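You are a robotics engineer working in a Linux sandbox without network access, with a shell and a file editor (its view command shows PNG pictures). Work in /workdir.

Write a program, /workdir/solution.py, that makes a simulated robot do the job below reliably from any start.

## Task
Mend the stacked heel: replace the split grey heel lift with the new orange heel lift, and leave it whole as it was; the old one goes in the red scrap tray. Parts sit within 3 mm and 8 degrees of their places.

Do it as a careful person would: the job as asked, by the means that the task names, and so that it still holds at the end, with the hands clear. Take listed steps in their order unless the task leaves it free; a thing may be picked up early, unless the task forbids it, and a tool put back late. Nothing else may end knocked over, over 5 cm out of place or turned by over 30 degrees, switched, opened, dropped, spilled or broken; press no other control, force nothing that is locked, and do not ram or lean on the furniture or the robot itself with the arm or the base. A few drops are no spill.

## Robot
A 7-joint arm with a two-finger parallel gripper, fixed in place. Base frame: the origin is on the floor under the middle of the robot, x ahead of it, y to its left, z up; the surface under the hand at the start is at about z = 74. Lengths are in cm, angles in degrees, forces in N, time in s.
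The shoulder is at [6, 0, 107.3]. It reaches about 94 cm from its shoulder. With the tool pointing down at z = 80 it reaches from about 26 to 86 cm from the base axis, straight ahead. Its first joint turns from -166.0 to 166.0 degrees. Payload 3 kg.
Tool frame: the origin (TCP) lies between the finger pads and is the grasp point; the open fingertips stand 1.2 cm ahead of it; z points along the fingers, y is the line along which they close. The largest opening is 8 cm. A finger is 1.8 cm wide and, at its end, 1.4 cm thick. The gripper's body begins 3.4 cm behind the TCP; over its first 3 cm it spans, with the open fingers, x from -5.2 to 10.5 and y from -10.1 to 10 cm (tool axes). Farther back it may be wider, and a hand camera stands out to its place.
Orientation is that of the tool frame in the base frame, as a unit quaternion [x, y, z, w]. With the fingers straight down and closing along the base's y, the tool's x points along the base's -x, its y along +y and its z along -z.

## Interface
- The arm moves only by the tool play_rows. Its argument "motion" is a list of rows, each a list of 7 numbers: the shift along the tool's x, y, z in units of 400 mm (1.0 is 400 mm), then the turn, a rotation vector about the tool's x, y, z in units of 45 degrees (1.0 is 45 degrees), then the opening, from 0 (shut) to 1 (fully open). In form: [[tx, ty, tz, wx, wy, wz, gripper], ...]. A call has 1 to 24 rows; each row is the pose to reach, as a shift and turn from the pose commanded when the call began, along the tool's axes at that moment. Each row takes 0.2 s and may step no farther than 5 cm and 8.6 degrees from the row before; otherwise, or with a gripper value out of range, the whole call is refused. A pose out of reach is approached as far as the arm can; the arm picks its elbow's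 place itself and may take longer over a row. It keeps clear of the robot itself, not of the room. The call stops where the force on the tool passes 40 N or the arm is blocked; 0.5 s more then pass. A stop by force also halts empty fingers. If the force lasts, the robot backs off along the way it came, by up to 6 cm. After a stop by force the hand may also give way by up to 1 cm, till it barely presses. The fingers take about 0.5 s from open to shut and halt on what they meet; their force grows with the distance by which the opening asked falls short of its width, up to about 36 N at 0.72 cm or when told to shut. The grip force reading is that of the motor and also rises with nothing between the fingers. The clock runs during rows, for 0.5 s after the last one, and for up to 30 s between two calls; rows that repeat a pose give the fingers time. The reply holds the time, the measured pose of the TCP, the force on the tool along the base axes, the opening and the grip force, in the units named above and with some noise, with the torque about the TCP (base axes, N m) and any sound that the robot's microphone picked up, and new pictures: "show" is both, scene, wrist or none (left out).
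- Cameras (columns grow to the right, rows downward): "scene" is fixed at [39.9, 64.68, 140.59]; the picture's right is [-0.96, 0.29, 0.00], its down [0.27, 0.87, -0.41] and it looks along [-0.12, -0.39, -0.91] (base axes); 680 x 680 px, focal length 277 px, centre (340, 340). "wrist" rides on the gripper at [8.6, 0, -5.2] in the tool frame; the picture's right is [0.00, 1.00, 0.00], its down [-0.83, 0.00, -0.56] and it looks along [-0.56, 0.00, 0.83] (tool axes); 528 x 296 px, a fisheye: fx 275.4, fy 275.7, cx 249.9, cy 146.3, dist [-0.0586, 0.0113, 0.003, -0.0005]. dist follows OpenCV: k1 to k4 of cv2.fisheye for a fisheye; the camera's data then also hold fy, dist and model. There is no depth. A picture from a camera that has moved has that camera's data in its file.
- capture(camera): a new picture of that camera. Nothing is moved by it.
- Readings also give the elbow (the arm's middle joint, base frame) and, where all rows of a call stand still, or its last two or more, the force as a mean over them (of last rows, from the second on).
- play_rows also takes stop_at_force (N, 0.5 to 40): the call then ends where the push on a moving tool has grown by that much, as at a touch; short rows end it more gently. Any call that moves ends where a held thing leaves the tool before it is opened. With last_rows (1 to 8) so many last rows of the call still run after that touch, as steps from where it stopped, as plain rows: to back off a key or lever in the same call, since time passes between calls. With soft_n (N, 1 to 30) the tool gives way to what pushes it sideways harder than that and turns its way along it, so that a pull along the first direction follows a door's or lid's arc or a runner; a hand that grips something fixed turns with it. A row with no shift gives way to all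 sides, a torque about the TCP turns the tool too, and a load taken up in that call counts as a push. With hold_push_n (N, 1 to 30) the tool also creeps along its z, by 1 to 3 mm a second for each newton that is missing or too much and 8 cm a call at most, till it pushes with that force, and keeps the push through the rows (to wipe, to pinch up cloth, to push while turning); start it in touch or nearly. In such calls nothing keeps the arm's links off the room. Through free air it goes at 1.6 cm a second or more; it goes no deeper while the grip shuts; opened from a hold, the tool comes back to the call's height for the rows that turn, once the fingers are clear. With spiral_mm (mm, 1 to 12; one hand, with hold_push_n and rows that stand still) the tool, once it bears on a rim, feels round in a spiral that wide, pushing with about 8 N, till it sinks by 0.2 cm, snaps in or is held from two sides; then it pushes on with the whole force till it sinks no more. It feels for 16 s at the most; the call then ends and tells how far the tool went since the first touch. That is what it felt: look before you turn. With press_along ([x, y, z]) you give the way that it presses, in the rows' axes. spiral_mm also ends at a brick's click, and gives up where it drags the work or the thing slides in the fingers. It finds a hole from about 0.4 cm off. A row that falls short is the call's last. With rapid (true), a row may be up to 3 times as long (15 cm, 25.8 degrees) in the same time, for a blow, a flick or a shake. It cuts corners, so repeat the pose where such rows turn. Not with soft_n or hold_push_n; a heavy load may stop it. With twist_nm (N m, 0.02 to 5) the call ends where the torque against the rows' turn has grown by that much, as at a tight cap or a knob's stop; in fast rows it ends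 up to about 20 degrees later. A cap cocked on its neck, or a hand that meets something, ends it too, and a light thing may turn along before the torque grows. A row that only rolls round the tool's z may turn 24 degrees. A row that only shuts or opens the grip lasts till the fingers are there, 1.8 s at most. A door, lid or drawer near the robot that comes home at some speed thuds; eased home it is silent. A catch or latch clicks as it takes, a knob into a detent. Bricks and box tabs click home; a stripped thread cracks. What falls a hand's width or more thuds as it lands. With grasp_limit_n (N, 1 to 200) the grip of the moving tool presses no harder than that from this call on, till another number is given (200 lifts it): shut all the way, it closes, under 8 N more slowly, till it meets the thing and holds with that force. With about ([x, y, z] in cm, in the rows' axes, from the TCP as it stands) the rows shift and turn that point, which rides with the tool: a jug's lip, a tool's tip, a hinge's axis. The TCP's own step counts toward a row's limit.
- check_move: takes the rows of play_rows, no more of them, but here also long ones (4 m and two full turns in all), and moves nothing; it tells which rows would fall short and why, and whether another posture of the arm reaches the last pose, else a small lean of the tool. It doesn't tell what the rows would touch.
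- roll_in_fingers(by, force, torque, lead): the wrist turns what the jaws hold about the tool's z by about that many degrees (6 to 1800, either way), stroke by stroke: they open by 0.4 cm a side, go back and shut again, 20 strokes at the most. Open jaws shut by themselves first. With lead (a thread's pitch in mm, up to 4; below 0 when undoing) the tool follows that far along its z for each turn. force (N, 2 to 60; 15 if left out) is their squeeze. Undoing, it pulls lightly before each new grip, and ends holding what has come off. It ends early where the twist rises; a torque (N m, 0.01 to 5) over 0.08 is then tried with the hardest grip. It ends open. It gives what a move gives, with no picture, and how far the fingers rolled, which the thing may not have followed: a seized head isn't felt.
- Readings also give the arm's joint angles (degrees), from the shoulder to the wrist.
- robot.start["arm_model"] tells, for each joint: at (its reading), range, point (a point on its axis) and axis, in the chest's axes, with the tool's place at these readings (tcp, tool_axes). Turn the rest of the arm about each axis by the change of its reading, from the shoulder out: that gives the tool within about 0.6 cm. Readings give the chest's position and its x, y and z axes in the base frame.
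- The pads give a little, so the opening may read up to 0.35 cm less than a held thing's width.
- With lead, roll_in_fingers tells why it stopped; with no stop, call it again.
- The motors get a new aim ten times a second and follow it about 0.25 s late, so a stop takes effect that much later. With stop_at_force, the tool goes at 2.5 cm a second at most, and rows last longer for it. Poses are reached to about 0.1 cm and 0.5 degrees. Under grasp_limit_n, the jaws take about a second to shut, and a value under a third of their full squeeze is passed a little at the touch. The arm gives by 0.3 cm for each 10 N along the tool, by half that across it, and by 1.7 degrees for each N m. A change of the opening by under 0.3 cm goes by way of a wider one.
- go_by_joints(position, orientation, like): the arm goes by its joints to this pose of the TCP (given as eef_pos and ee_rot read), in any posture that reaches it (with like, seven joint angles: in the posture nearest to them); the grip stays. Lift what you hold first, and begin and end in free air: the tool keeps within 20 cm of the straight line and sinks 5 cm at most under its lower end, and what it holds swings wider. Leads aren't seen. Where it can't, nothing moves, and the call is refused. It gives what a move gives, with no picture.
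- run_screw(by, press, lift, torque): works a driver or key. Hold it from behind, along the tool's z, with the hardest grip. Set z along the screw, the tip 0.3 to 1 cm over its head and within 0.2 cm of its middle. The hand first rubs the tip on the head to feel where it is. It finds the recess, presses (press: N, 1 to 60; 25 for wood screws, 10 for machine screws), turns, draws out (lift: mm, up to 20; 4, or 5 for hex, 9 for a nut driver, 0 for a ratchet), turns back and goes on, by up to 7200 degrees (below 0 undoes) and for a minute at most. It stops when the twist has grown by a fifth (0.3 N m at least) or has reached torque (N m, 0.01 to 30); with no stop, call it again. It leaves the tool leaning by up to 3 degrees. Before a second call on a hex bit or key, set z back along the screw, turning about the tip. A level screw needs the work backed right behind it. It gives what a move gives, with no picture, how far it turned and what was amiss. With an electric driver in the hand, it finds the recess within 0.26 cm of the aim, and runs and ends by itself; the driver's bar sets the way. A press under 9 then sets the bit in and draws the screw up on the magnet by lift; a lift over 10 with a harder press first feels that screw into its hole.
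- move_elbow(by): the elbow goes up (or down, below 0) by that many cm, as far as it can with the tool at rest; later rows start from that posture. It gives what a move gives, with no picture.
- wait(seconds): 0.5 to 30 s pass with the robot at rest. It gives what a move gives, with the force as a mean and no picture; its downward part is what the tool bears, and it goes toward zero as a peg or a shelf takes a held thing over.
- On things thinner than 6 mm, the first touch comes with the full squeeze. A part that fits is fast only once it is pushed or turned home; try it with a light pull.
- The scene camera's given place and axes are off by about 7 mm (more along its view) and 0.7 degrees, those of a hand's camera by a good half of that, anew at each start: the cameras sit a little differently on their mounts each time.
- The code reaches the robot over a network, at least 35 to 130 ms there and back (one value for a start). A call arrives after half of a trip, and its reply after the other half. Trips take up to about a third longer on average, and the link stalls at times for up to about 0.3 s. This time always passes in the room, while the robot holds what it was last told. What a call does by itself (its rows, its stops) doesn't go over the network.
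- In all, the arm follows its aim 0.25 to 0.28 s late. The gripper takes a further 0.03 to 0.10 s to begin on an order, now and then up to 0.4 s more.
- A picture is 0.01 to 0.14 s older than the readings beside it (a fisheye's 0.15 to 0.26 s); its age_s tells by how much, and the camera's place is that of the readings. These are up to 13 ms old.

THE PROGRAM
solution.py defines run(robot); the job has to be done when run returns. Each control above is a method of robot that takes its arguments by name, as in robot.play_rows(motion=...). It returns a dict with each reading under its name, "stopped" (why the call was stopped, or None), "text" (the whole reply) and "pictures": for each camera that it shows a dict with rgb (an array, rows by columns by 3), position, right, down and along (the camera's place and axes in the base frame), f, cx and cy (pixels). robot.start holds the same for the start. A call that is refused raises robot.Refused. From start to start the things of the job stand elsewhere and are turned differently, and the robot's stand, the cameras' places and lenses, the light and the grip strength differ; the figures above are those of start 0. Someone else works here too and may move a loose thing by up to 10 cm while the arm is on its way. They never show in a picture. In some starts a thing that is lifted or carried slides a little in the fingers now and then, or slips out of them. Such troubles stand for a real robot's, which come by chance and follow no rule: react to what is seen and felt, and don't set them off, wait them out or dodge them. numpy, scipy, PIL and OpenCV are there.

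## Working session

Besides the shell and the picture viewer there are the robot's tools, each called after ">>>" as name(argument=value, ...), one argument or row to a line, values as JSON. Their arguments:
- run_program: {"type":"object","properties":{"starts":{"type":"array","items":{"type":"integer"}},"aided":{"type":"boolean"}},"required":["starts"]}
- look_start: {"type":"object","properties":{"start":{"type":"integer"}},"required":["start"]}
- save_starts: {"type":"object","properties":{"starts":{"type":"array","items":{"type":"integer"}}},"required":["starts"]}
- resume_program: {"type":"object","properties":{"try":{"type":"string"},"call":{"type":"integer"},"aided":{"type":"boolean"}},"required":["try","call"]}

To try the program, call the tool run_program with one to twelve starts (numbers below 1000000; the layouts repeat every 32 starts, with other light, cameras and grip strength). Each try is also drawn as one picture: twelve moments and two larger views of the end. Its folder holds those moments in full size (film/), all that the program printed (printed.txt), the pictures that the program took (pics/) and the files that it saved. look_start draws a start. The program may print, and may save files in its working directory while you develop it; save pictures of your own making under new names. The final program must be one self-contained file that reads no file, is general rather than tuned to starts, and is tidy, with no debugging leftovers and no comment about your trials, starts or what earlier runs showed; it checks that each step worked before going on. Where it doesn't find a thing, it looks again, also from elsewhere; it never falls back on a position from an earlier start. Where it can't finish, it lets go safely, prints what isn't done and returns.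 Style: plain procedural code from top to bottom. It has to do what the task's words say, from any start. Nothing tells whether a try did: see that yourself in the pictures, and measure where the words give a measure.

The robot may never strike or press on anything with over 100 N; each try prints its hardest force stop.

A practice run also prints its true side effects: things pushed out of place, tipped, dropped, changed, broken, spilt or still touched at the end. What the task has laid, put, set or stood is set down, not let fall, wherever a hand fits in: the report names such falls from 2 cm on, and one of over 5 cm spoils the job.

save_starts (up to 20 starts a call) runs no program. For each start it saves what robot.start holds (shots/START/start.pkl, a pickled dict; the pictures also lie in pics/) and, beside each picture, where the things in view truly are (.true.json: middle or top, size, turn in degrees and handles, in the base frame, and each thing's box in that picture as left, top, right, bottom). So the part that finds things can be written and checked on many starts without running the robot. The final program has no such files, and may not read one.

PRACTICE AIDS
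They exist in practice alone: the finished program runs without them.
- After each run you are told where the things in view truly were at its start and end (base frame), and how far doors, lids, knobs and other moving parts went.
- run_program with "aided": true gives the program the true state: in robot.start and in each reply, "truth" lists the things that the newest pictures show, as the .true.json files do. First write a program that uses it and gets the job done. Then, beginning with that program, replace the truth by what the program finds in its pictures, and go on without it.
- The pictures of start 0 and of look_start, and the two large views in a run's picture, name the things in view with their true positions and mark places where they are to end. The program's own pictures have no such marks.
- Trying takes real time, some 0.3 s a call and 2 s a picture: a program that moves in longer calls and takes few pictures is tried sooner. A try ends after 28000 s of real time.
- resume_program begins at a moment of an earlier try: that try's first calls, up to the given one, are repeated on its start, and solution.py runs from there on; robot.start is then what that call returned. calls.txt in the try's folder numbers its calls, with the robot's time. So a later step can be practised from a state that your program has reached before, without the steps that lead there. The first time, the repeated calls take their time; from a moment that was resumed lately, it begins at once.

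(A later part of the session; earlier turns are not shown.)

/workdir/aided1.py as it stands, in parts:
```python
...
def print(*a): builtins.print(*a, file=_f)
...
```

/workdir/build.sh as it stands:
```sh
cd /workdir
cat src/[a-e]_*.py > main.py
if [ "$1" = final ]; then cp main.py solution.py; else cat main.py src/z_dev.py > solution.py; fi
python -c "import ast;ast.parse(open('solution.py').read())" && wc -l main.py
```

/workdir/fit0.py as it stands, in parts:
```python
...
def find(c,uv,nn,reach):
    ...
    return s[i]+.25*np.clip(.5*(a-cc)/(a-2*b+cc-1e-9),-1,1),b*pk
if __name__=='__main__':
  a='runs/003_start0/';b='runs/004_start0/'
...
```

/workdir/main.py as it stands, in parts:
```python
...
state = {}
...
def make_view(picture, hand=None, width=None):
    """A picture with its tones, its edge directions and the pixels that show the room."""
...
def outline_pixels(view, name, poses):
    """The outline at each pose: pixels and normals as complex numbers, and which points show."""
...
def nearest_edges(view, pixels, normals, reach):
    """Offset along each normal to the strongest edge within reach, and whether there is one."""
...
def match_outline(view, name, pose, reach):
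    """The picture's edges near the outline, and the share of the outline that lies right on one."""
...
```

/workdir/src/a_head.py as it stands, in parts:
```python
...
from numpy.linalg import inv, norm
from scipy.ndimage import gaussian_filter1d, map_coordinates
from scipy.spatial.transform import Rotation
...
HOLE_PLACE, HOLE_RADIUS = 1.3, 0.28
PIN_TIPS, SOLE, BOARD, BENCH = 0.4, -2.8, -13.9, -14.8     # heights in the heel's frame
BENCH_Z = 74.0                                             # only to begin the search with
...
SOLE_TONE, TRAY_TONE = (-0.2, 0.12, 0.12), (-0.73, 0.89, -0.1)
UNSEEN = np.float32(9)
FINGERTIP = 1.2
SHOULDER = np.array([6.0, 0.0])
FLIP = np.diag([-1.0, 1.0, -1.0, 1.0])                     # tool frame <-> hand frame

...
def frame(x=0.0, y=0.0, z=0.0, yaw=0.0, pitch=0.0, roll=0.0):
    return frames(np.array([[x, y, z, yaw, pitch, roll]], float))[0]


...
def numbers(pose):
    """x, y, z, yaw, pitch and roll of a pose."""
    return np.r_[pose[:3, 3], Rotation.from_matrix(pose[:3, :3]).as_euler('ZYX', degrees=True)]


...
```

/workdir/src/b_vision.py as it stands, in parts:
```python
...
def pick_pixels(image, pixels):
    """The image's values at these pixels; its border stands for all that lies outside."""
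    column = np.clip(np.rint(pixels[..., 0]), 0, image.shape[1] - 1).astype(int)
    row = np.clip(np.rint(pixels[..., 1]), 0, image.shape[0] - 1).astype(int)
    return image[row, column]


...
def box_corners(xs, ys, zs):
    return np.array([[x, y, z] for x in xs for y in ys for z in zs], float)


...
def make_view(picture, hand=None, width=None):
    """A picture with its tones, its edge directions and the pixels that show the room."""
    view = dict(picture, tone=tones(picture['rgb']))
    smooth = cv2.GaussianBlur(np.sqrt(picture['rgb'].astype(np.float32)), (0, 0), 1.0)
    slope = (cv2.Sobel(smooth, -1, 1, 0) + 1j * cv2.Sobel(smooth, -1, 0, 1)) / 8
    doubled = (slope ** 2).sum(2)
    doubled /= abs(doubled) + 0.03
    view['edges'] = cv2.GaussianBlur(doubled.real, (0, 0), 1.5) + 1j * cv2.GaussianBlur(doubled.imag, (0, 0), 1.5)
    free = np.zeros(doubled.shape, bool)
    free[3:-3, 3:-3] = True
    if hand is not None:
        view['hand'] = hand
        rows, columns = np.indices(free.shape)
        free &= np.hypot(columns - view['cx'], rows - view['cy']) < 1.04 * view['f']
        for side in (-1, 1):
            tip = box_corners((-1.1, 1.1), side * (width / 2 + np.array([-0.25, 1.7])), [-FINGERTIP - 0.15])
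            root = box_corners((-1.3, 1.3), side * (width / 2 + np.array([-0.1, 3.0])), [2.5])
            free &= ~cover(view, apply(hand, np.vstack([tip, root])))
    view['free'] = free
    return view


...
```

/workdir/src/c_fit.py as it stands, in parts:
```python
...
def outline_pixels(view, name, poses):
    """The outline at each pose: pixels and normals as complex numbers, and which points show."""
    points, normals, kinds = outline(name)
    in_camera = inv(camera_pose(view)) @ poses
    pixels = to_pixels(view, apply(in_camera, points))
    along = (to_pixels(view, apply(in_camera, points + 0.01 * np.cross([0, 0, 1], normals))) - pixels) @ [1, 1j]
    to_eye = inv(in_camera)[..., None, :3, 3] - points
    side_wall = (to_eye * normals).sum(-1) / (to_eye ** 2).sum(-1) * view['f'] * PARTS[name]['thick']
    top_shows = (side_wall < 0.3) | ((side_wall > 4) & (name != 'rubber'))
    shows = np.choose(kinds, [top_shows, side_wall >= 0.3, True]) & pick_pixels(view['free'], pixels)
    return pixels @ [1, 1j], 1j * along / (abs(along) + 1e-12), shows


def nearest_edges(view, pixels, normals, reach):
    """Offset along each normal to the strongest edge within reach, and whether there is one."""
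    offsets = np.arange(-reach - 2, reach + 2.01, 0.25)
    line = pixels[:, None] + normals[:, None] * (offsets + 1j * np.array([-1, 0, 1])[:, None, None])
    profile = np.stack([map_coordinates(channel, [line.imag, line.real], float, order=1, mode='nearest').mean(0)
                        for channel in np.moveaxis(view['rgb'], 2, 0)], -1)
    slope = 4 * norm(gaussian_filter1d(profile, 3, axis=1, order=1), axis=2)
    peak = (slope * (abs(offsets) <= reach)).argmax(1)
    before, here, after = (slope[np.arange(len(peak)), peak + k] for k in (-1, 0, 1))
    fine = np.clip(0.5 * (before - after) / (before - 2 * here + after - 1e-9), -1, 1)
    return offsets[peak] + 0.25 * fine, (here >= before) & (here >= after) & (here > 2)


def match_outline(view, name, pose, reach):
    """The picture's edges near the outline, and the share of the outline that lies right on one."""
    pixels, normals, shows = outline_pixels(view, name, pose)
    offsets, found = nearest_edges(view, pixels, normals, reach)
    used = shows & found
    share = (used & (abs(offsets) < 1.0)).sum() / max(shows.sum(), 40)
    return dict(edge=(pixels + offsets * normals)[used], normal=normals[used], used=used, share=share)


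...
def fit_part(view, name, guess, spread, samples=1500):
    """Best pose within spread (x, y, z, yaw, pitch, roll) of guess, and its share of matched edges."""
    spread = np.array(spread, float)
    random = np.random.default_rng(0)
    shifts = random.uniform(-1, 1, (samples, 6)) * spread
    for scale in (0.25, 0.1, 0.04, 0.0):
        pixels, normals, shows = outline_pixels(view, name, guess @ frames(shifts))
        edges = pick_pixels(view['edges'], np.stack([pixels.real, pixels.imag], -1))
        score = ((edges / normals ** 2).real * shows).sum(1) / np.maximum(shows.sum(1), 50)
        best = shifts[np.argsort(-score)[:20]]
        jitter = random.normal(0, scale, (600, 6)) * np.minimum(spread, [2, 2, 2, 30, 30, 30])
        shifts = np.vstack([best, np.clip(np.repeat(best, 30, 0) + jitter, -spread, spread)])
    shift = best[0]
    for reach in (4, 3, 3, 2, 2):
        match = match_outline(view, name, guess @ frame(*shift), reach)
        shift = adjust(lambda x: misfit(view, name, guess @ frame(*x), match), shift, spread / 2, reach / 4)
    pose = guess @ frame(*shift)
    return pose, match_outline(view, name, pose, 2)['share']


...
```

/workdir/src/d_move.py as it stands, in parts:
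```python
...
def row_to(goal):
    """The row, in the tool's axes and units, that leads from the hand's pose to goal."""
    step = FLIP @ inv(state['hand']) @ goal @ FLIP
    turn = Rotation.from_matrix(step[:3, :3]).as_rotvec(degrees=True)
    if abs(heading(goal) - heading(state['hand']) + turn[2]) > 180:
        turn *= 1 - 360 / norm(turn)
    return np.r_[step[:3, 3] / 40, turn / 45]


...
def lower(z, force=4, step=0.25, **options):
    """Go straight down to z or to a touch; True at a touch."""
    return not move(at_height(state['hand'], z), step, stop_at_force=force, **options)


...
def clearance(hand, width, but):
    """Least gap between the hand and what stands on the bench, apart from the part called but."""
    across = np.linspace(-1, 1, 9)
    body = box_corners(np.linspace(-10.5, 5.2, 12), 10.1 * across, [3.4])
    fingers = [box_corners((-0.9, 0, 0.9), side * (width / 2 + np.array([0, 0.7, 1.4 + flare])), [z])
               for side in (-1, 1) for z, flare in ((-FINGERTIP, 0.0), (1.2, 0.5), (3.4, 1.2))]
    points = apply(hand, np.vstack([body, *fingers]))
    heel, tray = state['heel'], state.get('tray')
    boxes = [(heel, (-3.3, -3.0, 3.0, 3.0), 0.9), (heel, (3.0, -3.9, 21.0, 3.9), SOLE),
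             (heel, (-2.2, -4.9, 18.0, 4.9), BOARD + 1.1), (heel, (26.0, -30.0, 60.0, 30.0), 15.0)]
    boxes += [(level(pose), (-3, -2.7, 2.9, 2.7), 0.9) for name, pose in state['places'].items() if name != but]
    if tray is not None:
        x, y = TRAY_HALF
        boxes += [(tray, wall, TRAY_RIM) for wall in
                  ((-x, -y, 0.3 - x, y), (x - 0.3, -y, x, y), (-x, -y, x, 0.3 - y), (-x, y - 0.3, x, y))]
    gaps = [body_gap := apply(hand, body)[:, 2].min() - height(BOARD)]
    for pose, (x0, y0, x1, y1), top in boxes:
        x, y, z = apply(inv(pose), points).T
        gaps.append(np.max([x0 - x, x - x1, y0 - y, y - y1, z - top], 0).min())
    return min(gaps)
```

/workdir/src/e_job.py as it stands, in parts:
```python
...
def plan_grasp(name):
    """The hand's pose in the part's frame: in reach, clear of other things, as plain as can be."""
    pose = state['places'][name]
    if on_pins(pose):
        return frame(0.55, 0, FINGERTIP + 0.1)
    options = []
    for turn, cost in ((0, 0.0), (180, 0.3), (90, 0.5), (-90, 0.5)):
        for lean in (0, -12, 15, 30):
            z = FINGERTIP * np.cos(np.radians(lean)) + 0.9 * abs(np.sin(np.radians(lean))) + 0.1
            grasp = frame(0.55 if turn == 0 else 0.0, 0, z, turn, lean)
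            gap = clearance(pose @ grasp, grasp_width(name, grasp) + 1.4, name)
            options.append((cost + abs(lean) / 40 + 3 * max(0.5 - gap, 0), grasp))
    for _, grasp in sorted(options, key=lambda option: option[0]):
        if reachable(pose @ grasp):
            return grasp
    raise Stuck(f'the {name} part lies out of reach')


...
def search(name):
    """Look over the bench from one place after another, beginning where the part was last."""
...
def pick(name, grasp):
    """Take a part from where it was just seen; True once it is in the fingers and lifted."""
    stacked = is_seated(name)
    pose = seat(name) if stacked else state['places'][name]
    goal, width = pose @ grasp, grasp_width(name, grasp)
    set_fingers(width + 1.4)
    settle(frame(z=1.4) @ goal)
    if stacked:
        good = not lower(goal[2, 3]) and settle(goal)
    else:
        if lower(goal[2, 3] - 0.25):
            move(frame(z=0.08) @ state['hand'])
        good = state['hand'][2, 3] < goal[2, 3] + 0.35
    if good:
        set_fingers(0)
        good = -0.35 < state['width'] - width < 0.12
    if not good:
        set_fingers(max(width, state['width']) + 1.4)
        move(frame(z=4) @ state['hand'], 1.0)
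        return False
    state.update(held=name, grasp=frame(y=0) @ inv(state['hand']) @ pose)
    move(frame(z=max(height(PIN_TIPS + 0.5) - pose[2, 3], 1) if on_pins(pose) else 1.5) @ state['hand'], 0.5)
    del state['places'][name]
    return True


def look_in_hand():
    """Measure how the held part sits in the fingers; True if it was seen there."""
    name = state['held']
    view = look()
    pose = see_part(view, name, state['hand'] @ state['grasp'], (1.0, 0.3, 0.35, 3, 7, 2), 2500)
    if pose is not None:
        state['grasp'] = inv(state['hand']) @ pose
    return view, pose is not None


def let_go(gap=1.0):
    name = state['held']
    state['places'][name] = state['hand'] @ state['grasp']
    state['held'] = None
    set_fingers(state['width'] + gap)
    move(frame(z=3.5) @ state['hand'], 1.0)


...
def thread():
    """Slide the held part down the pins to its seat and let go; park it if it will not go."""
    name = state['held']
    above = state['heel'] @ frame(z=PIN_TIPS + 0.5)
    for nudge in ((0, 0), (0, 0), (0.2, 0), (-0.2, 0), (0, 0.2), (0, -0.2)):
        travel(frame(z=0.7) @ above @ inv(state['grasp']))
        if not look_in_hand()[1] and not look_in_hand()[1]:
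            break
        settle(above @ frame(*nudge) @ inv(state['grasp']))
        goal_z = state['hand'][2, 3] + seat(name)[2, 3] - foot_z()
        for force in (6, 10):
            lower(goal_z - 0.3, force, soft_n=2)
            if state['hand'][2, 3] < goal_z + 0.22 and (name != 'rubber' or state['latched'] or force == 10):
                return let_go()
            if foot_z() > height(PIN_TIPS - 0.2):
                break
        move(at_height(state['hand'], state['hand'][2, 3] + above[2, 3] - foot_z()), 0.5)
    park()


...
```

```bash
cd /workdir; cut -c1-210 runs/009_start0/log.txt | sed 's/  */ /g'
```

```text
 0.0 find_heel
 0.0 spot_shoe (v0 v1) -> ([40.8 46.2 88.8 45. 0. 0. ] 1.39)
 5.6 spot_shoe (v2) -> ([-0.42 0.42 0. -5. 0. 0. ] 0.56)
 5.6 measure_heel
 10.8 fit v3 rubber [ 0.37 -0.11 0.34 4.83 0. 0. ] 1.00 rubber [-1.51 -0.16 -0.24] err [ 0.1 0.07 0.29 -0.17] 0
 13.3 fit v4 rubber [ 0.08 -0.11 0.73 5.32 0.1 0. ] 0.76 rubber [-1.54 -0.15 -0.25] err [-0.2 0.09 0.68 0.32] 0
 16.0 fit v5 rubber [ 0.22 0. 0.49 4.82 -0.02 -0.07] 0.91 rubber [-2.17 -0.15 -0.23] err [-0.05 0.19 0.44 -0.18] 0
 19.6 fit v6 rubber [-0.02 -0.27 0.65 5.13 0.2 0.38] 0.83 rubber [-1.73 -0.15 -0.22] err [-0.31 -0.06 0.6 0.13] 0
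 22.9 fit v7 rubber [ 0.22 0. 0.51 4.67 -0.01 -0.1 ] 0.98 rubber [-1.96 -0.15 -0.23] err [-0.04 0.19 0.46 -0.33] 0
 26.4 fit v8 rubber [ 0.4 -0.08 0.52 4.83 0.09 0.06] 0.97 rubber [-1.68 -0.16 -0.24] err [ 0.13 0.1 0.47 -0.17] 0
 29.9 fit v9 rubber [ 0.24 0.03 0.5 4.34 0.17 -0.02] 0.78 rubber [-1.44 -0.16 -0.24] err [-0.02 0.22 0.45 -0.66] 0
 29.9 feel_top 4 1.50
 35.8 shut 0.03 [ 0.03 0.04 4.53 0.07 -0.09 0.21] [-0.4, -0.2, 0.4]
 40.5 lower touch left 0.97 [-0.05 -0.01 1.54 0.18 -0.09 0.21] [-0.2, 0.0, 0.1]
 42.6 feel_top -> -0.53
 42.6 bring rubber park is_aside
 42.6 sight rubber
 44.2 fit v10 rubber [ 0.01 -0.02 -0. 0.19 -0.09 -0.05] 0.97 rubber [-1.93 -0.14 -0.24] err [-0.05 -0.04 0.05 0.04] 0
 44.2 fit v10 rubber [ 0.01 -0.02 0. 0.21 0. 0. ] 0.97 rubber [-1.93 -0.14 -0.24] err [-0.05 -0.04 0.05 0.05] 0
 44.2 sight -> [-60.9 -4.55 -87.6 -44.85 0. 0. ]
 44.2 pick rubber [-60.9 -4.55 -87.6 -44.85 0. 0. ]
 44.2 is_seated rubber -> True
 49.4 lower free left -0.03 [ 0.5 -0.05 1.27 -0.29 0.26 -0.02] [0.1, 0.0, -0.5]
 51.6 shut 4.64 [0.55 0.02 1.29 0.07 0.02 0.26] [-1.7, 0.3, 0.9]
 52.6 heard: pop
 52.6 pick -> True
 52.6 park
 56.9 fit v11 rubber H[-0.6 -0.01 -1.25 -0.02 0.5 -0.19] 0.82 rubber [-2.1 -0.13 -0.22] err [-0.06 0.05 0.06 -0.1 ] 0
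 56.9 clutter v11 [-13. -10. -14.8 0. 0. 0. ] -> 0.00
 56.9 set_down [-13. -10. -14.8 0. 0. 0. ]
 63.7 lower touch left 1.31 [-12.43 -9.92 -13.54 0.07 -0.28 0.38] [-0.6, -0.3, 0.5]
 66.2 set_down -> True
 66.2 sight rubber
 67.8 fit v12 rubber [-13.02 -9.93 -14.81 0.11 0.3 -0.08] 1.00 rubber [-1.89 -0.17 -0.23] err [-0.02 0.04 0.14 -0.04] 0
 67.8 fit v12 rubber [-13.01 -9.93 -14.83 0.09 0. 0. ] 1.00 rubber [-1.89 -0.17 -0.23] err [-0.01 0.04 0.12 -0.06] 0
 67.8 sight -> [-60.9 -4.55 -87.6 -44.85 0. 0. ]
 67.8 bring cream park is_aside
 67.8 sight cream
 72.4 fit v13 cream [-0.02 -0. -0.73 0.35 -0.25 -0.26] 0.94 cream [ 0.09 -0.03 0.03] err [ 0.02 -0.03 0.1 0.2 ] 0
 72.4 fit v13 cream [-0.03 -0. -0.71 0.36 0. 0. ] 0.94 cream [ 0.09 -0.03 0.03] err [ 0.01 -0.03 0.12 0.21] 0
 72.4 sight -> [-60.9 -4.55 -87.6 -44.85 0. 0. ]
 72.4 pick cream [-60.9 -4.55 -87.6 -44.85 0. 0. ]
 72.4 is_seated cream -> True
 78.9 lower free left -0.17 [ 0.58 -0. 0.43 -0.29 0.3 -0.13] [-0.5, -0.7, -0.2]
 82.3 shut 4.85 [ 0.58 0.01 0.67 0.18 -0.19 0.17] [-0.4, -0.2, -1.1]
 83.7 pick -> True
 83.7 park
 88.0 fit v14 cream H[-0.57 -0.02 -1.42 -0.27 -0.88 -0.08] 0.90 cream [ 0.03 -0.04 0.03] err [ 0.06 -0.02 0.09 -0.14] 0
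 88.0 clutter v14 [-13. 10. -14.8 0. 0. 0. ] -> 0.00
 88.0 set_down [-13. 10. -14.8 0. 0. 0. ]
 94.6 lower touch left 1.28 [-12.67 10.11 -13.41 0.18 0.98 0.03] [0.6, -0.1, 0.3]
 97.2 set_down -> True
 97.2 sight cream
 98.8 fit v15 cream [-13.32 10.12 -14.79 0.39 0.16 0.32] 0.90 cream [ 0.26 -0.05 0.01] err [-0.03 0.01 0.14 0.24] 0
 98.8 fit v15 cream [-13.31 10.12 -14.8 0.42 0. 0. ] 0.90 cream [ 0.26 -0.05 0.01] err [-0.02 0.01 0.13 0.27] 0
 98.8 sight -> [-60.9 -4.55 -87.6 -44.85 0. 0. ]
 98.8 bring brown park is_aside
 98.8 sight brown
 103.2 fit v16 brown [-0.04 0.01 -1.44 0.02 0.02 -0.17] 0.87 brown [-0.95 0.28 0.09] err [-0.06 -0.02 0.09 -0.13] 0
 103.2 fit v16 brown [-0.04 0.01 -1.44 0.05 0. 0. ] 0.88 brown [-0.95 0.28 0.09] err [-0.05 -0.02 0.09 -0.1 ] 0
 103.2 sight -> [-60.9 -4.55 -87.6 -44.85 0. 0. ]
 103.2 pick brown [-60.9 -4.55 -87.6 -44.85 0. 0. ]
 103.2 is_seated brown -> True
 108.3 lower free left -0.03 [ 0.57 -0.13 -0.13 0.18 -0.11 -0.04] [0.1, 0.0, 0.5]
 113.3 shut 5.07 [ 0.62 0.04 -0.13 -0.18 -0.3 0.12] [-0.3, 1.0, 0.9]
 114.8 pick -> True
 114.8 park
 118.8 fit v17 brown H[-0.57 -0.01 -1.35 0.29 -0.27 0.26] 0.83 brown [-1.11 0.26 0.08] err [ 0.08 -0.03 0.02 -0.05] 0
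 118.8 clutter v17 [-13. -0. -14.8 0. 0. 0. ] -> 0.00
 118.8 set_down [-13. -0. -14.8 0. 0. 0. ]
 125.5 lower touch left 1.24 [-12.31 -0.02 -13.51 -0.29 0.28 -0.38] [0.0, -1.5, 3.2]
 128.0 set_down -> True
 128.0 sight brown
 129.7 fit v18 brown [-12.92 -0.01 -14.87 0.25 -0.41 0.17] 0.97 brown [-0.77 0.27 0.08] err [ 0. -0.07 0.06 0.1 ] 0
 129.7 fit v18 brown [-12.94 -0.01 -14.85 0.23 0. 0. ] 0.96 brown [-0.76 0.27 0.09] err [-0.02 -0.08 0.08 0.08] 0
 129.7 sight -> [-60.9 -4.55 -87.6 -44.85 0. 0. ]
 129.7 find_tray
 134.9 spot_tray v19 -> [ 8.57 -28.98 -13.9 90.18 0. 0. ]
 134.9 bring grey scrap in_tray
 134.9 sight grey
 139.4 fit v20 grey [-0.05 0.04 -2.13 0.21 -0.21 -0.51] 0.84 grey [-0.52 -0.1 -0.12] err [-0.05 -0.06 0.1 0.05] 0
 139.4 fit v20 grey [-0.06 0.04 -2.11 0. 0. 0. ] 0.84 grey [-0.52 -0.1 -0.13] err [-0.07 -0.06 0.12 -0.15] 0
 139.4 sight -> [-60.9 -4.55 -87.6 -44.85 0. 0. ]
 139.4 in_tray grey -> False
 139.4 pick grey [-60.9 -4.55 -87.6 -44.85 0. 0. ]
 139.4 is_seated grey -> True
 144.8 lower free left -0.15 [ 0.54 -0.27 -0.95 0.07 0.17 0.19] [0.0, 0.9, -0.4]
 149.2 shut 5.36 [ 0.57 -0. -0.81 -0.44 -0.13 -0.3 ] [0.1, -0.1, 0.2]
 151.2 pick -> True
 151.2 scrap
 157.6 fit v21 grey H[-0.52 -0. -1.36 0.55 -0.24 0.22] 0.80 grey [-0.4 -0.11 -0.13] err [ 0. -0. 0.05 -0.01] 0
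 157.6 spot_tray v21 -> [ 8.74 -28.63 -13.9 -89.41 0. 0. ]
 157.6 set_down [ 8.74 -28.63 -13.5 -88.86 0. 0. ] 0.60
 165.3 lower touch left 1.24 [ 8.95 -29.16 -12.21 -89.41 0.23 -0.34] [-0.2, -0.5, 0.5]
 167.7 set_down -> True
 167.7 sight grey
 169.3 fit v22 grey [ 8.9 -28.57 -13.52 -88.81 -0.07 0.12] 0.94 grey [-0.24 -0.1 -0.14] err [-0.08 -0.02 0.11 0.04] 0
 169.3 fit v22 grey [ 8.9 -28.57 -13.52 -88.8 0. 0. ] 0.94 grey [-0.24 -0.1 -0.14] err [-0.09 -0.02 0.11 0.05] 0
 169.3 sight -> [-60.9 -4.55 -87.6 -44.85 0. 0. ]
 169.3 in_tray grey -> True
 169.3 bring orange thread is_seated
 169.3 sight orange
 169.3 search orange
 175.2 fit v23 orange [ 8.09 -16.92 -13.31 -0.62 -0.2 -0.24] 0.85 orange [-0.03 0.39 0.46] err [ 0.05 -0. -0.08 -0.77] 0
 179.8 fit v24 orange [ 8.02 -16.96 -13.13 0.21 0.31 -0.15] 0.92 orange [-0.22 0.45 0.5 ] err [-0.02 -0.04 0.1 0.05] 0
 179.8 fit v24 orange [ 8.03 -16.96 -13.15 0.16 0. 0. ] 0.92 orange [-0.22 0.45 0.5 ] err [-0.01 -0.04 0.08 0.01] 0
 179.8 sight -> [-60.9 -4.55 -87.6 -44.85 0. 0. ]
 179.8 is_seated orange -> False
 179.8 pick orange [-60.9 -4.55 -87.6 -44.85 0. 0. ]
 179.8 is_seated orange -> False
 185.9 lower free left -0.12 [ 8.51 -16.85 -12.22 0.18 -0.27 -0.24] [-0.2, -0.4, -0.2]
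 187.8 shut 5.37 [ 8.52 -16.86 -12.21 0.18 -0.27 -0.24] [0.2, -0.5, 0.0]
 189.0 pick -> True
 189.0 thread
 195.5 fit v25 orange H[-0.39 -0.01 -0.94 -0.06 -0.2 0.44] 1.00 orange [-0.84 0.5 0.46] err [ 0.02 0. 0.07 -0.13] 0
 202.3 lower touch left 0.52 [ 0.43 0.02 -0.94 0.18 0.11 -0.57] [0.5, 0.4, 0.0]
 203.7 lower touch left 0.50 [ 0.45 0.03 -0.96 0.18 0.04 -0.11] [0.0, -0.6, 0.5]
 206.2 sight orange
 207.8 fit v26 orange [ 0.01 -0.02 -2.14 -0.03 -0.04 -0.12] 0.86 orange [-0.55 0.46 0.5 ] err [-0.07 -0.05 0.09 -0.18] 0
 207.8 fit v26 orange [ 0.01 -0.02 -2.14 -0.05 0. 0. ] 0.84 orange [-0.55 0.46 0.5 ] err [-0.07 -0.05 0.09 -0.2 ] 0
 207.8 sight -> [-60.9 -4.55 -87.6 -44.85 0. 0. ]
 207.8 is_seated orange -> True
 207.8 bring brown thread is_seated
 207.8 sight brown
 213.1 fit v27 brown [-12.92 -0. -14.88 0.19 -0.08 -0.07] 0.93 brown [-0.78 0.27 0.1 ] err [ 0. -0.07 0.05 0.04] 0
 213.1 fit v27 brown [-12.92 -0. -14.88 0.19 0. 0. ] 0.93 brown [-0.78 0.27 0.1 ] err [ 0. -0.07 0.05 0.04] 0
 213.1 sight -> [-60.9 -4.55 -87.6 -44.85 0. 0. ]
 213.1 is_seated brown -> False
 213.1 pick brown [-60.9 -4.55 -87.6 -44.85 0. 0. ]
 213.1 is_seated brown -> False
 219.1 lower touch left 0.19 [-12.4 0.09 -13.64 -0.08 -0.24 0.27] [0.8, 1.2, -0.3]
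 221.8 shut 5.09 [-12.5 0. -13.56 -0.08 -0.24 0.27] [-0.7, 0.5, 0.9]
 222.9 pick -> True
 222.9 thread
 228.8 fit v28 brown H[-0.35 -0.01 -1.31 0.14 -0.2 -0. ] 0.97 brown [-1.22 0.26 0.07] err [ 0.01 0.01 -0.01 -0.09] 0
 233.6 lower free left 0.21 [ 0.46 0. -0.18 -0.07 -0.06 -0.15] [0.0, -0.6, 4.8]
 236.6 sight brown
 238.1 fit v29 brown [ 0.01 -0.05 -1.45 -0.12 -0.02 0.15] 0.89 brown [-0.95 0.28 0.09] err [-0.08 -0.01 0.08 -0.27] 0
 238.1 fit v29 brown [ 0.01 -0.05 -1.44 -0.11 0. 0. ] 0.89 brown [-0.95 0.28 0.09] err [-0.08 -0.01 0.09 -0.26] 0
 238.1 sight -> [-60.9 -4.55 -87.6 -44.85 0. 0. ]
 238.1 is_seated brown -> True
 238.1 bring cream thread is_seated
 238.1 sight cream
 242.6 fit v30 cream [-13.31 10.08 -14.79 0.43 0.13 0.16] 0.93 cream [ 0.25 -0.05 0.01] err [-0.02 -0.02 0.14 0.28] 0
 242.6 fit v30 cream [-13.3 10.08 -14.8 0.44 0. 0. ] 0.92 cream [ 0.25 -0.05 0.01] err [-0.01 -0.02 0.13 0.28] 0
 242.6 sight -> [-60.9 -4.55 -87.6 -44.85 0. 0. ]
 242.6 is_seated cream -> False
 242.6 pick cream [-60.9 -4.55 -87.6 -44.85 0. 0. ]
 242.6 is_seated cream -> False
 250.3 lower touch left 0.09 [-12.83 9.85 -13.66 0.44 -0.15 0.06] [-0.4, 0.2, 0.4]
 253.0 shut 4.85 [-12.75 9.89 -13.55 0.33 -0.19 0.17] [-0.3, -0.3, -0.1]
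 254.1 pick -> True
 254.1 thread
 260.6 fit v31 cream H[-0.81 -0.02 -1.31 0.11 0.09 -0.05] 0.96 cream [-0.17 -0.02 0.04] err [ 0. 0.03 0.08 -0.12] 0
 264.3 lower touch left 0.27 [ 0.81 0.03 0.58 -0.08 -0.04 0.11] [-0.2, -0.1, 0.6]
 266.8 sight cream
 268.4 fit v32 cream [ 0.04 0.03 -0.74 0.16 -0.48 -0.11] 0.94 cream [ 0.09 -0.03 0.03] err [-0.06 -0. 0.09 0.01] 0
 268.4 fit v32 cream [ 0.01 0.03 -0.71 0.18 0. 0. ] 0.92 cream [ 0.09 -0.03 0.03] err [-0.09 -0. 0.12 0.03] 0
 268.4 sight -> [-60.9 -4.55 -87.6 -44.85 0. 0. ]
 268.4 is_seated cream -> True
 268.4 bring rubber thread is_seated
 268.4 sight rubber
 272.8 fit v33 rubber [-13.01 -9.94 -14.83 0.09 0.07 -0.13] 1.00 rubber [-1.88 -0.17 -0.24] err [-0.01 0.03 0.12 -0.06] 0
 272.8 fit v33 rubber [-13.01 -9.94 -14.83 0.09 0. 0. ] 1.00 rubber [-1.88 -0.16 -0.24] err [-0.01 0.04 0.12 -0.06] 0
 272.8 sight -> [-60.9 -4.55 -87.6 -44.85 0. 0. ]
 272.8 is_seated rubber -> False
 272.8 pick rubber [-60.9 -4.55 -87.6 -44.85 0. 0. ]
 272.8 is_seated rubber -> False
 280.0 lower touch left 0.11 [-12.53 -9.83 -13.67 0.33 -0.02 -0.26] [0.6, 0.8, -0.2]
 282.2 shut 4.65 [-12.54 -9.88 -13.63 0.33 0.21 0.09] [-1.0, 0.8, 1.3]
 283.5 pick -> True
 283.5 thread
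 287.3 heard: thud
 287.3 STOP stopped in row 11: the held thing left the tool; the commanded pose is now the measured one [38.54, 30.26, 91.72] 0.59
 288.6 sight rubber
 290.9 fit v34 rubber [-11.19 -10.1 -13.2 4.23 1.85 2.53] 0.29 cream [-0.03 0.01 0.02] err [ -0.82 -9.47 1.75 -147.92] 0
 290.9 fit v34 rubber [-16.38 -18.09 -14.81 152.56 -0.09 -0.43] 1.00 rubber [-2.09 -0.13 -0.22] err [0.04 0.02 0.14 0.41] 0
 290.9 fit v34 rubber [-16.38 -18.1 -14.83 152.56 0. 0. ] 1.00 rubber [-2.09 -0.13 -0.22] err [0.03 0.03 0.12 0.4 ] 0
 300.7 fit v35 rubber [-16.3 -18.08 -14.82 152.35 0.04 0.1 ] 0.98 rubber [-1.68 -0.15 -0.25] err [-0.03 -0.03 0.13 0.2 ] 0
 300.7 fit v35 rubber [-16.3 -18.08 -14.83 152.34 0. 0. ] 0.98 rubber [-1.68 -0.15 -0.25] err [-0.03 -0.03 0.12 0.19] 0
 300.7 sight -> [-60.9 -4.55 -87.6 -44.85 0. 0. ]
 300.7 is_seated rubber -> False
 300.7 pick rubber [-60.9 -4.55 -87.6 -44.85 0. 0. ]
 300.7 is_seated rubber -> False
 308.3 lower touch left 0.10 [-16.76 -17.89 -13.68 152.06 0. 0. ] [0.6, -0.5, 0.7]
 310.5 shut 4.64 [-16.71 -17.95 -13.62 152.06 0.11 0.02] [0.3, -0.4, 0.3]
 311.9 pick -> True
 311.9 thread
 320.3 fit v36 rubber H[-0.23 -0.01 -1.49 0.01 5.25 0.09] 0.80 rubber [-2.11 -0.15 -0.21] err [ 0.07 -0.01 -0.28 0.07] 1
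 323.1 lower free left 0.11 [ 0.19 0.06 1.32 -0.35 -5.56 -0.04] [0.7, 0.1, 3.5]
 323.9 lower free left 0.08 [ 0.21 0.06 1.29 -0.5 -5.45 0.01] [-0.3, -0.4, 4.8]
 326.9 sight rubber
 328.5 fit v37 rubber [ 0.01 0.02 0.08 -0.25 -0.27 0. ] 0.91 rubber [-2.02 -0.14 -0.24] err [-0.05 -0.01 0.03 -0.4 ] 0
 328.5 fit v37 rubber [ 0. 0.02 0.1 -0.23 0. 0. ] 0.90 rubber [-2.01 -0.15 -0.24] err [-0.06 -0.01 0.05 -0.38] 0
 328.5 sight -> [-60.9 -4.55 -87.6 -44.85 0. 0. ]
 328.5 is_seated rubber -> True
 328.5 feel_top 12 0.80
 332.2 shut 0.0 [-0.02 -0.06 4.09 -0.08 -0.11 -0.04] [-0.4, -0.4, 0.9]
 336.4 heard: snap
 336.4 lower touch left 0.81 [ 0.04 0.05 2.08 -0.08 0. 0. ] [-0.5, -0.6, 1.6]
 338.8 feel_top -> 0.01
 338.8 stand_clear
 340.9 END real 400 s heel [40.51 46.17 88.9 44.85 0. 0. ] mount [ -8.69 -0.44 4.67 90.39 -0.22 145.68]
```

View /workdir/runs/009_start0/film.png

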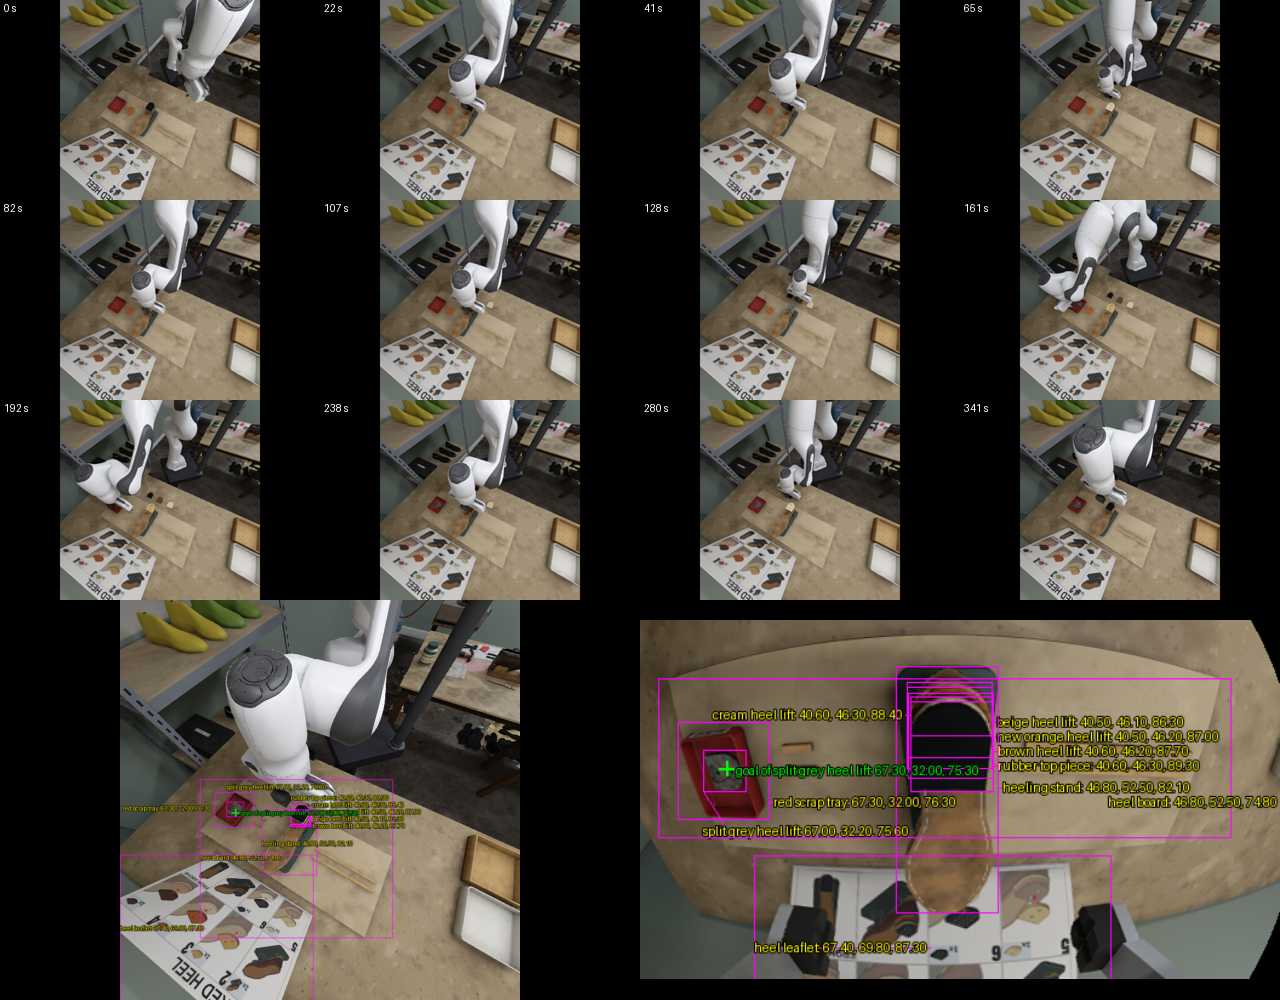

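```bash
cd /workdir; cat > dv.py <<'EOF'
import sys,pickle,glob,os
exec(open('/workdir/main.py').read())
np.set_printoptions(suppress=True,precision=2,linewidth=200)
def load(d,i,mount=None):
    r=pickle.load(open(f'{d}/v{i:03d}.pkl','rb')); state.update(mount=r['mount'] if mount is None else mount,heel=r['heel'])
    v=make_view(r['picture'],r['hand'],r['width']); v['rec']=r; return v
def fits(d):
    f=open(d+'/fits.pkl','rb'); o=[]
    while True:
        try: o.append(pickle.load(f))
        except EOFError: return o
def draw(v,name,pose,sc=2.2,size=(480,360),txt=''):
    px,n,sh=outline_pixels(v,name,pose); m=match_outline(v,name,pose,2); c=px.mean()
    im=(255*(v['rgb'][...,::-1]/255.)**.65).astype(np.uint8); im[~v['free']]=im[~v['free']]*[1,.8,.8]
    im=cv2.warpAffine(im,np.array([[sc,0,size[0]/2-sc*c.real],[0,sc,size[1]/2-sc*c.imag]]),size,flags=cv2.INTER_CUBIC)
    off,found=nearest_edges(v,px,n,2)
    for q,s,g in zip(px,sh,found&(abs(off)<1)):
        if s: q=(q-c)*sc; cv2.circle(im,(int(round(q.real+size[0]/2)),int(round(q.imag+size[1]/2))),1,(0,255,0) if g else (0,0,255),-1)
    cv2.putText(im,txt,(5,16),0,.5,(0,255,255),1); return im
def sheet(ims,cols=4,out='v/a.png'):
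    ims=list(ims)
    while len(ims)%cols: ims.append(ims[0]*0)
    cv2.imwrite(out,np.vstack([np.hstack(ims[i:i+cols]) for i in range(0,len(ims),cols)]))
if __name__=='__main__':
    d=sys.argv[1]; F=fits(d); ims=[]
    for i in map(int,sys.argv[2:]):
        f=[f for f in F if f['view']==i][-1]; v=load(d,i); ims.append(draw(v,f['name'],f['pose'],txt=f"v{i} {f['name']} {f['share']:.2f}"))
    sheet(ims,min(4,len(ims)))
EOF
python dv.py runs/009_start0 11 36 14 17 21 25 28 31 4 13 15 20
```

```text
(no output)
```

View /workdir/v/a.png

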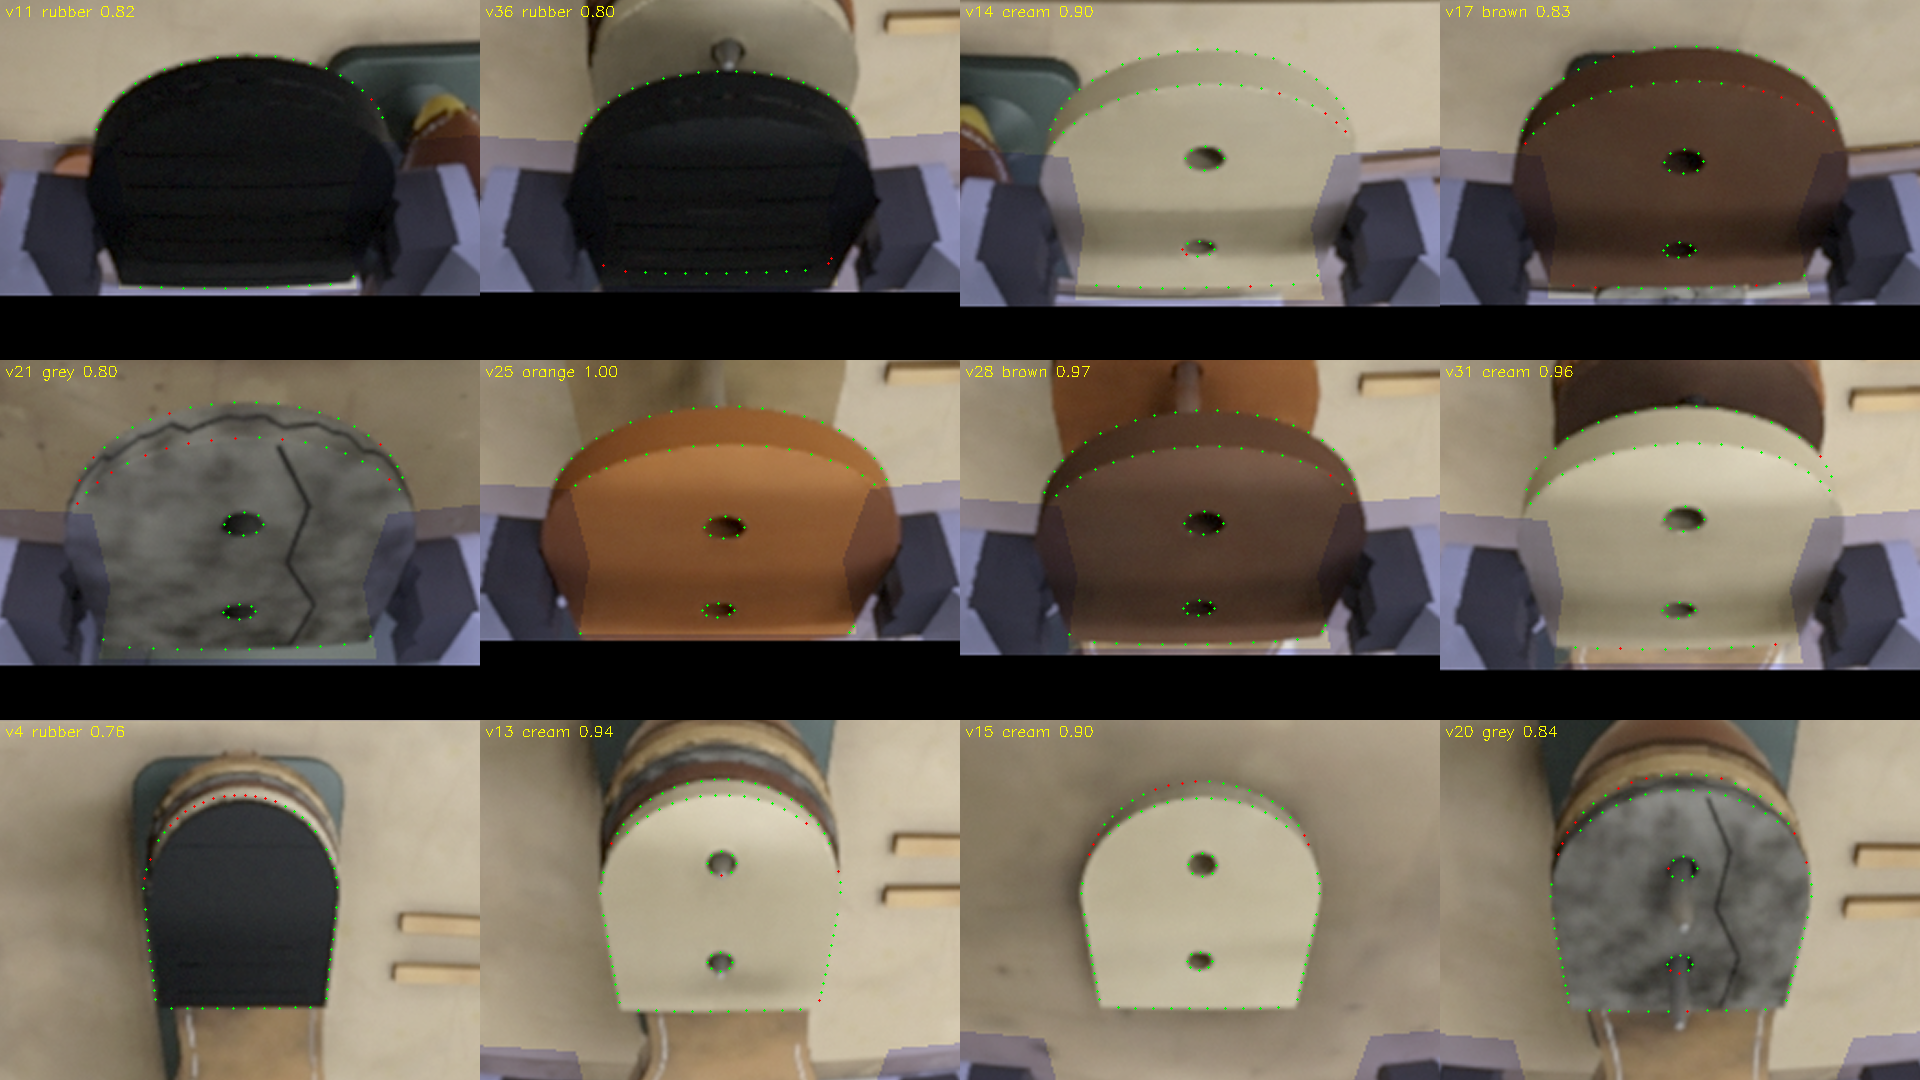

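```bash
cd /workdir; cat > ed.py <<'EOF'
import glob
def sub(a,b,n=1):
    hits=[(f,open(f).read()) for f in sorted(glob.glob('/workdir/src/*.py')) if 'z_dev' not in f]
    hits=[(f,s) for f,s in hits if a in s]
    assert sum(s.count(a) for f,s in hits)==n,(a,[(f,s.count(a)) for f,s in hits])
    for f,s in hits: open(f,'w').write(s.replace(a,b))
def func(name,new):
    import re
    for f in sorted(glob.glob('/workdir/src/[a-e]*.py')):
        s=open(f).read(); i=s.find('def '+name+'(')
        if i<0: continue
        m=re.search(r'\n\n\n(?=\S)|\n*\Z',s[i:]); j=i+m.start()
        open(f,'w').write(s[:i]+new.strip('\n')+s[j:] if new else s[:i]+s[i+m.end():]); return
    raise KeyError(name)
EOF
python - <<'EOF'
from ed import *
sub("""    view['edges'] = cv2.GaussianBlur(doubled.real, (0, 0), 1.5) + 1j * cv2.GaussianBlur(doubled.imag, (0, 0), 1.5)
""","""    view['edges'] = gaussian_filter(doubled, 1.5)
    view['brightening'] = gaussian_filter(slope.mean(2), 1.2)
""")
sub("from scipy.ndimage import gaussian_filter1d,","from scipy.ndimage import gaussian_filter, gaussian_filter1d,")
sub("""box_corners((-1.1, 1.1), side * (width / 2 + np.array([-0.25, 1.7])), [-FINGERTIP - 0.15])""","""box_corners((-0.95, 0.7), side * (width / 2 + np.array([-0.1, 1.7])), [-FINGERTIP])""")
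sub("def nearest_edges(view, pixels, normals, reach):","def nearest_edges(view, pixels, normals, reach, black):")
sub("""    slope = 4 * norm(gaussian_filter1d(profile, 3, axis=1, order=1), axis=2)
""","""    slope = 4 * gaussian_filter1d(profile, 3, axis=1, order=1)
    slope = slope.mean(2) * 0.7 if black else norm(slope, axis=2)
""")
sub("nearest_edges(view, pixels, normals, reach)\n","nearest_edges(view, pixels, normals, reach, name == 'rubber')\n")
sub("""        edges = pick_pixels(view['edges'], np.stack([pixels.real, pixels.imag], -1))
        score = ((edges / normals ** 2).real * shows).sum(1) / np.maximum(shows.sum(1), 50)
""","""        pixels = np.stack([pixels.real, pixels.imag], -1)
        if name == 'rubber':
            agrees = np.tanh((pick_pixels(view['brightening'], pixels) / normals).real / 0.6)
        else:
            agrees = (pick_pixels(view['edges'], pixels) / normals ** 2).real
        score = (agrees * shows).sum(1) / np.maximum(shows.sum(1), FEWEST_POINTS)
""")
sub("max(shows.sum(), 40)","max(shows.sum(), FEWEST_POINTS)")
sub("UNSEEN = ","FEWEST_POINTS = 30                                          # of an outline that must show\nUNSEEN = ")
sub("return pixels @ [1, 1j], 1j * along / (abs(along) + 1e-12), shows","return pixels @ [1, 1j], np.exp(1j * np.angle(1j * along)), shows")
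sub("frame(0.55, 0, FINGERTIP + 0.1)","frame(GRIP_AHEAD, 0, FINGERTIP + 0.08)")
sub("frame(0.55 if turn","frame(GRIP_AHEAD if turn")
sub("FINGERTIP = 1.2\n","FINGERTIP = 1.2\nGRIP_AHEAD = 0.7                                           # keeps a held part's front edge in the picture\n")
sub("if lower(goal[2, 3] - 0.25):","if lower(goal[2, 3] - 0.1):")
sub("(1.0, 0.3, 0.35, 3, 7, 2), 2500)","(1.0, 0.3, 0.15, 3, 7, 2), 2500)")
sub("frame(y=0) @ inv(state['hand'])","inv(state['hand'])")
sub("""        for force in (6, 10):
            lower(goal_z - 0.3, force, soft_n=2)
            if state['hand'][2, 3] < goal_z + 0.22 and (name != 'rubber' or state['latched'] or force == 10):
                return let_go()
""","""        for force in (6, 10):
            lower(goal_z - 0.7, force, soft_n=2)
            short = state['hand'][2, 3] - goal_z
            if short < (0.4 if name != 'rubber' else 0.22 if state['latched'] or force == 10 else 0):
                return let_go()
""")
sub("gaps = [body_gap := apply","gaps = [apply")
sub("BENCH = 0.4, -2.8, -13.9, -14.8 ","BENCH = 0.4, -2.8, -13.95, -14.85 ")
EOF
sed -i 's/nearest_edges(v,px,n,2)/nearest_edges(v,px,n,2,name=="rubber")/' dv.py; sh build.sh
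cat > refit.py <<'EOF'
from dv import *
for d in sys.argv[2:]:
  for f in fits(d):
    if sys.argv[1] not in ('all',f['name']) or f['samples']==200: continue
    v=load(d,f['view'],f['mount']); sp=(1.0, 0.3, 0.15, 3, 7, 2) if f['held'] else f['spread']
    p,s=fit_part(v,f['name'],f['guess'],sp,f['samples'])
    print(f['view'],f['name'],'H' if f['held'] else ' ','%.2f %.2f'%(f['share'],s),*(numbers(inv(f['true'])@q) for q in (f['pose'],p) if f['true'] is not None))
EOF
python refit.py rubber runs/009_start0
```

```text
852 main.py
3 rubber   1.00 0.98 [ 0.1   0.07  0.29 -0.17  0.    0.  ] [ 0.1   0.07  0.28 -0.23  0.    0.  ]
4 rubber   0.76 0.76 [-0.2   0.09  0.68  0.32  0.1   0.  ] [-0.06  0.18  0.43 -0.5  -0.   -0.02]
5 rubber   0.91 0.91 [-0.05  0.19  0.44 -0.18 -0.02 -0.07] [-0.05  0.19  0.44 -0.17 -0.02 -0.07]
6 rubber   0.83 0.81 [-0.31 -0.06  0.6   0.13  0.2   0.38] [-0.32 -0.06  0.61  0.19  0.11  0.33]
7 rubber   0.98 0.98 [-0.04  0.19  0.46 -0.33 -0.01 -0.1 ] [-0.04  0.19  0.46 -0.34 -0.01 -0.1 ]
8 rubber   0.97 0.97 [ 0.13  0.1   0.47 -0.17  0.09  0.06] [ 0.13  0.1   0.47 -0.17  0.09  0.06]
9 rubber   0.78 0.78 [-0.02  0.22  0.45 -0.66  0.17 -0.02] [-0.02  0.22  0.45 -0.64  0.16 -0.02]
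10 rubber   0.97 0.97 [-0.05 -0.04  0.05  0.04 -0.09 -0.05] [-0.05 -0.04  0.05  0.03 -0.1  -0.05]
11 rubber H 0.82 0.87 [-0.06  0.05  0.06 -0.1   0.41  0.02] [-0.02  0.04  0.03  0.16  0.08  0.  ]
12 rubber   1.00 1.00 [-0.02  0.04  0.14 -0.04  0.3  -0.08] [-0.02  0.04  0.14 -0.04  0.3  -0.08]
33 rubber   1.00 1.00 [-0.01  0.03  0.12 -0.06  0.07 -0.13] [-0.01  0.03  0.13 -0.06  0.07 -0.13]
34 rubber   0.29 0.00 [  -0.82   -9.47    1.75 -147.92    1.85    2.53] [   0.54   -8.98    1.05 -151.82    0.      0.  ]
34 rubber   1.00 1.00 [ 0.04  0.02  0.14  0.41 -0.09 -0.43] [ 0.04  0.02  0.14  0.41 -0.1  -0.43]
35 rubber   0.98 0.95 [-0.03 -0.03  0.13  0.2   0.04  0.1 ] [-0.04 -0.03  0.13  0.19  0.05  0.09]
36 rubber H 0.80 0.97 [ 0.07 -0.01 -0.28  0.07  5.63  0.38] [-0.02 -0.02  0.05  0.56  0.46  0.36]
37 rubber   0.91 0.91 [-0.05 -0.01  0.03 -0.4  -0.27  0.  ] [-0.05 -0.01  0.03 -0.4  -0.27  0.  ]
```

```bash
cd /workdir; cat > summ.py <<'EOF'
import sys,re,os
for d in sys.argv[1:]:
    L=[re.sub(' +',' ',l.strip()) for l in open(d+'/log.txt')]
    fits=[l for l in L if ' fit v' in l]
    print('==',d,L[-1][:60],'| picks',sum(' pick ->' in l for l in L),'|',open(d+'/printed.txt').read().strip()[:150])
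    cal=True
    for l in L:
        bad=any(k in l for k in ('MOVED','STOP','thud','-> False','Traceback','Error','search ','FLIP','NOTE')) and 'is_seated' not in l and 'in_tray' not in l and 'search orange' not in l
        if 'feel_top ->' in l: cal=False
        m=re.search(r' fit v\d+ (\w+) H?\[(.*?)\] ([\d.]+) (\w+) \[(.*?)\]( err \[(.*?)\] (\S+))?',l)
        if m:
            if float(m[3])<.66 or m[1]!=m[4]: bad=True
            if m[7] and not cal and ' H[' in l:
                e=[float(x) for x in m[7].split()]; h=[float(x) for x in m[2].split()]
                if abs(e[0])>.15 or abs(e[1])>.15 or abs(e[2]-.07)>.2 or abs(e[3])>1.5 or abs(abs(h[4])-float(m[8]))>2.2: bad=True
        if 'clutter' in l and float(l.split()[-1])>.03: bad=True
        if 'spot_tray' in l and 'None' in l: bad=True
        if bad: print('  ',l[:200])
EOF
```

```text
(no output)
```

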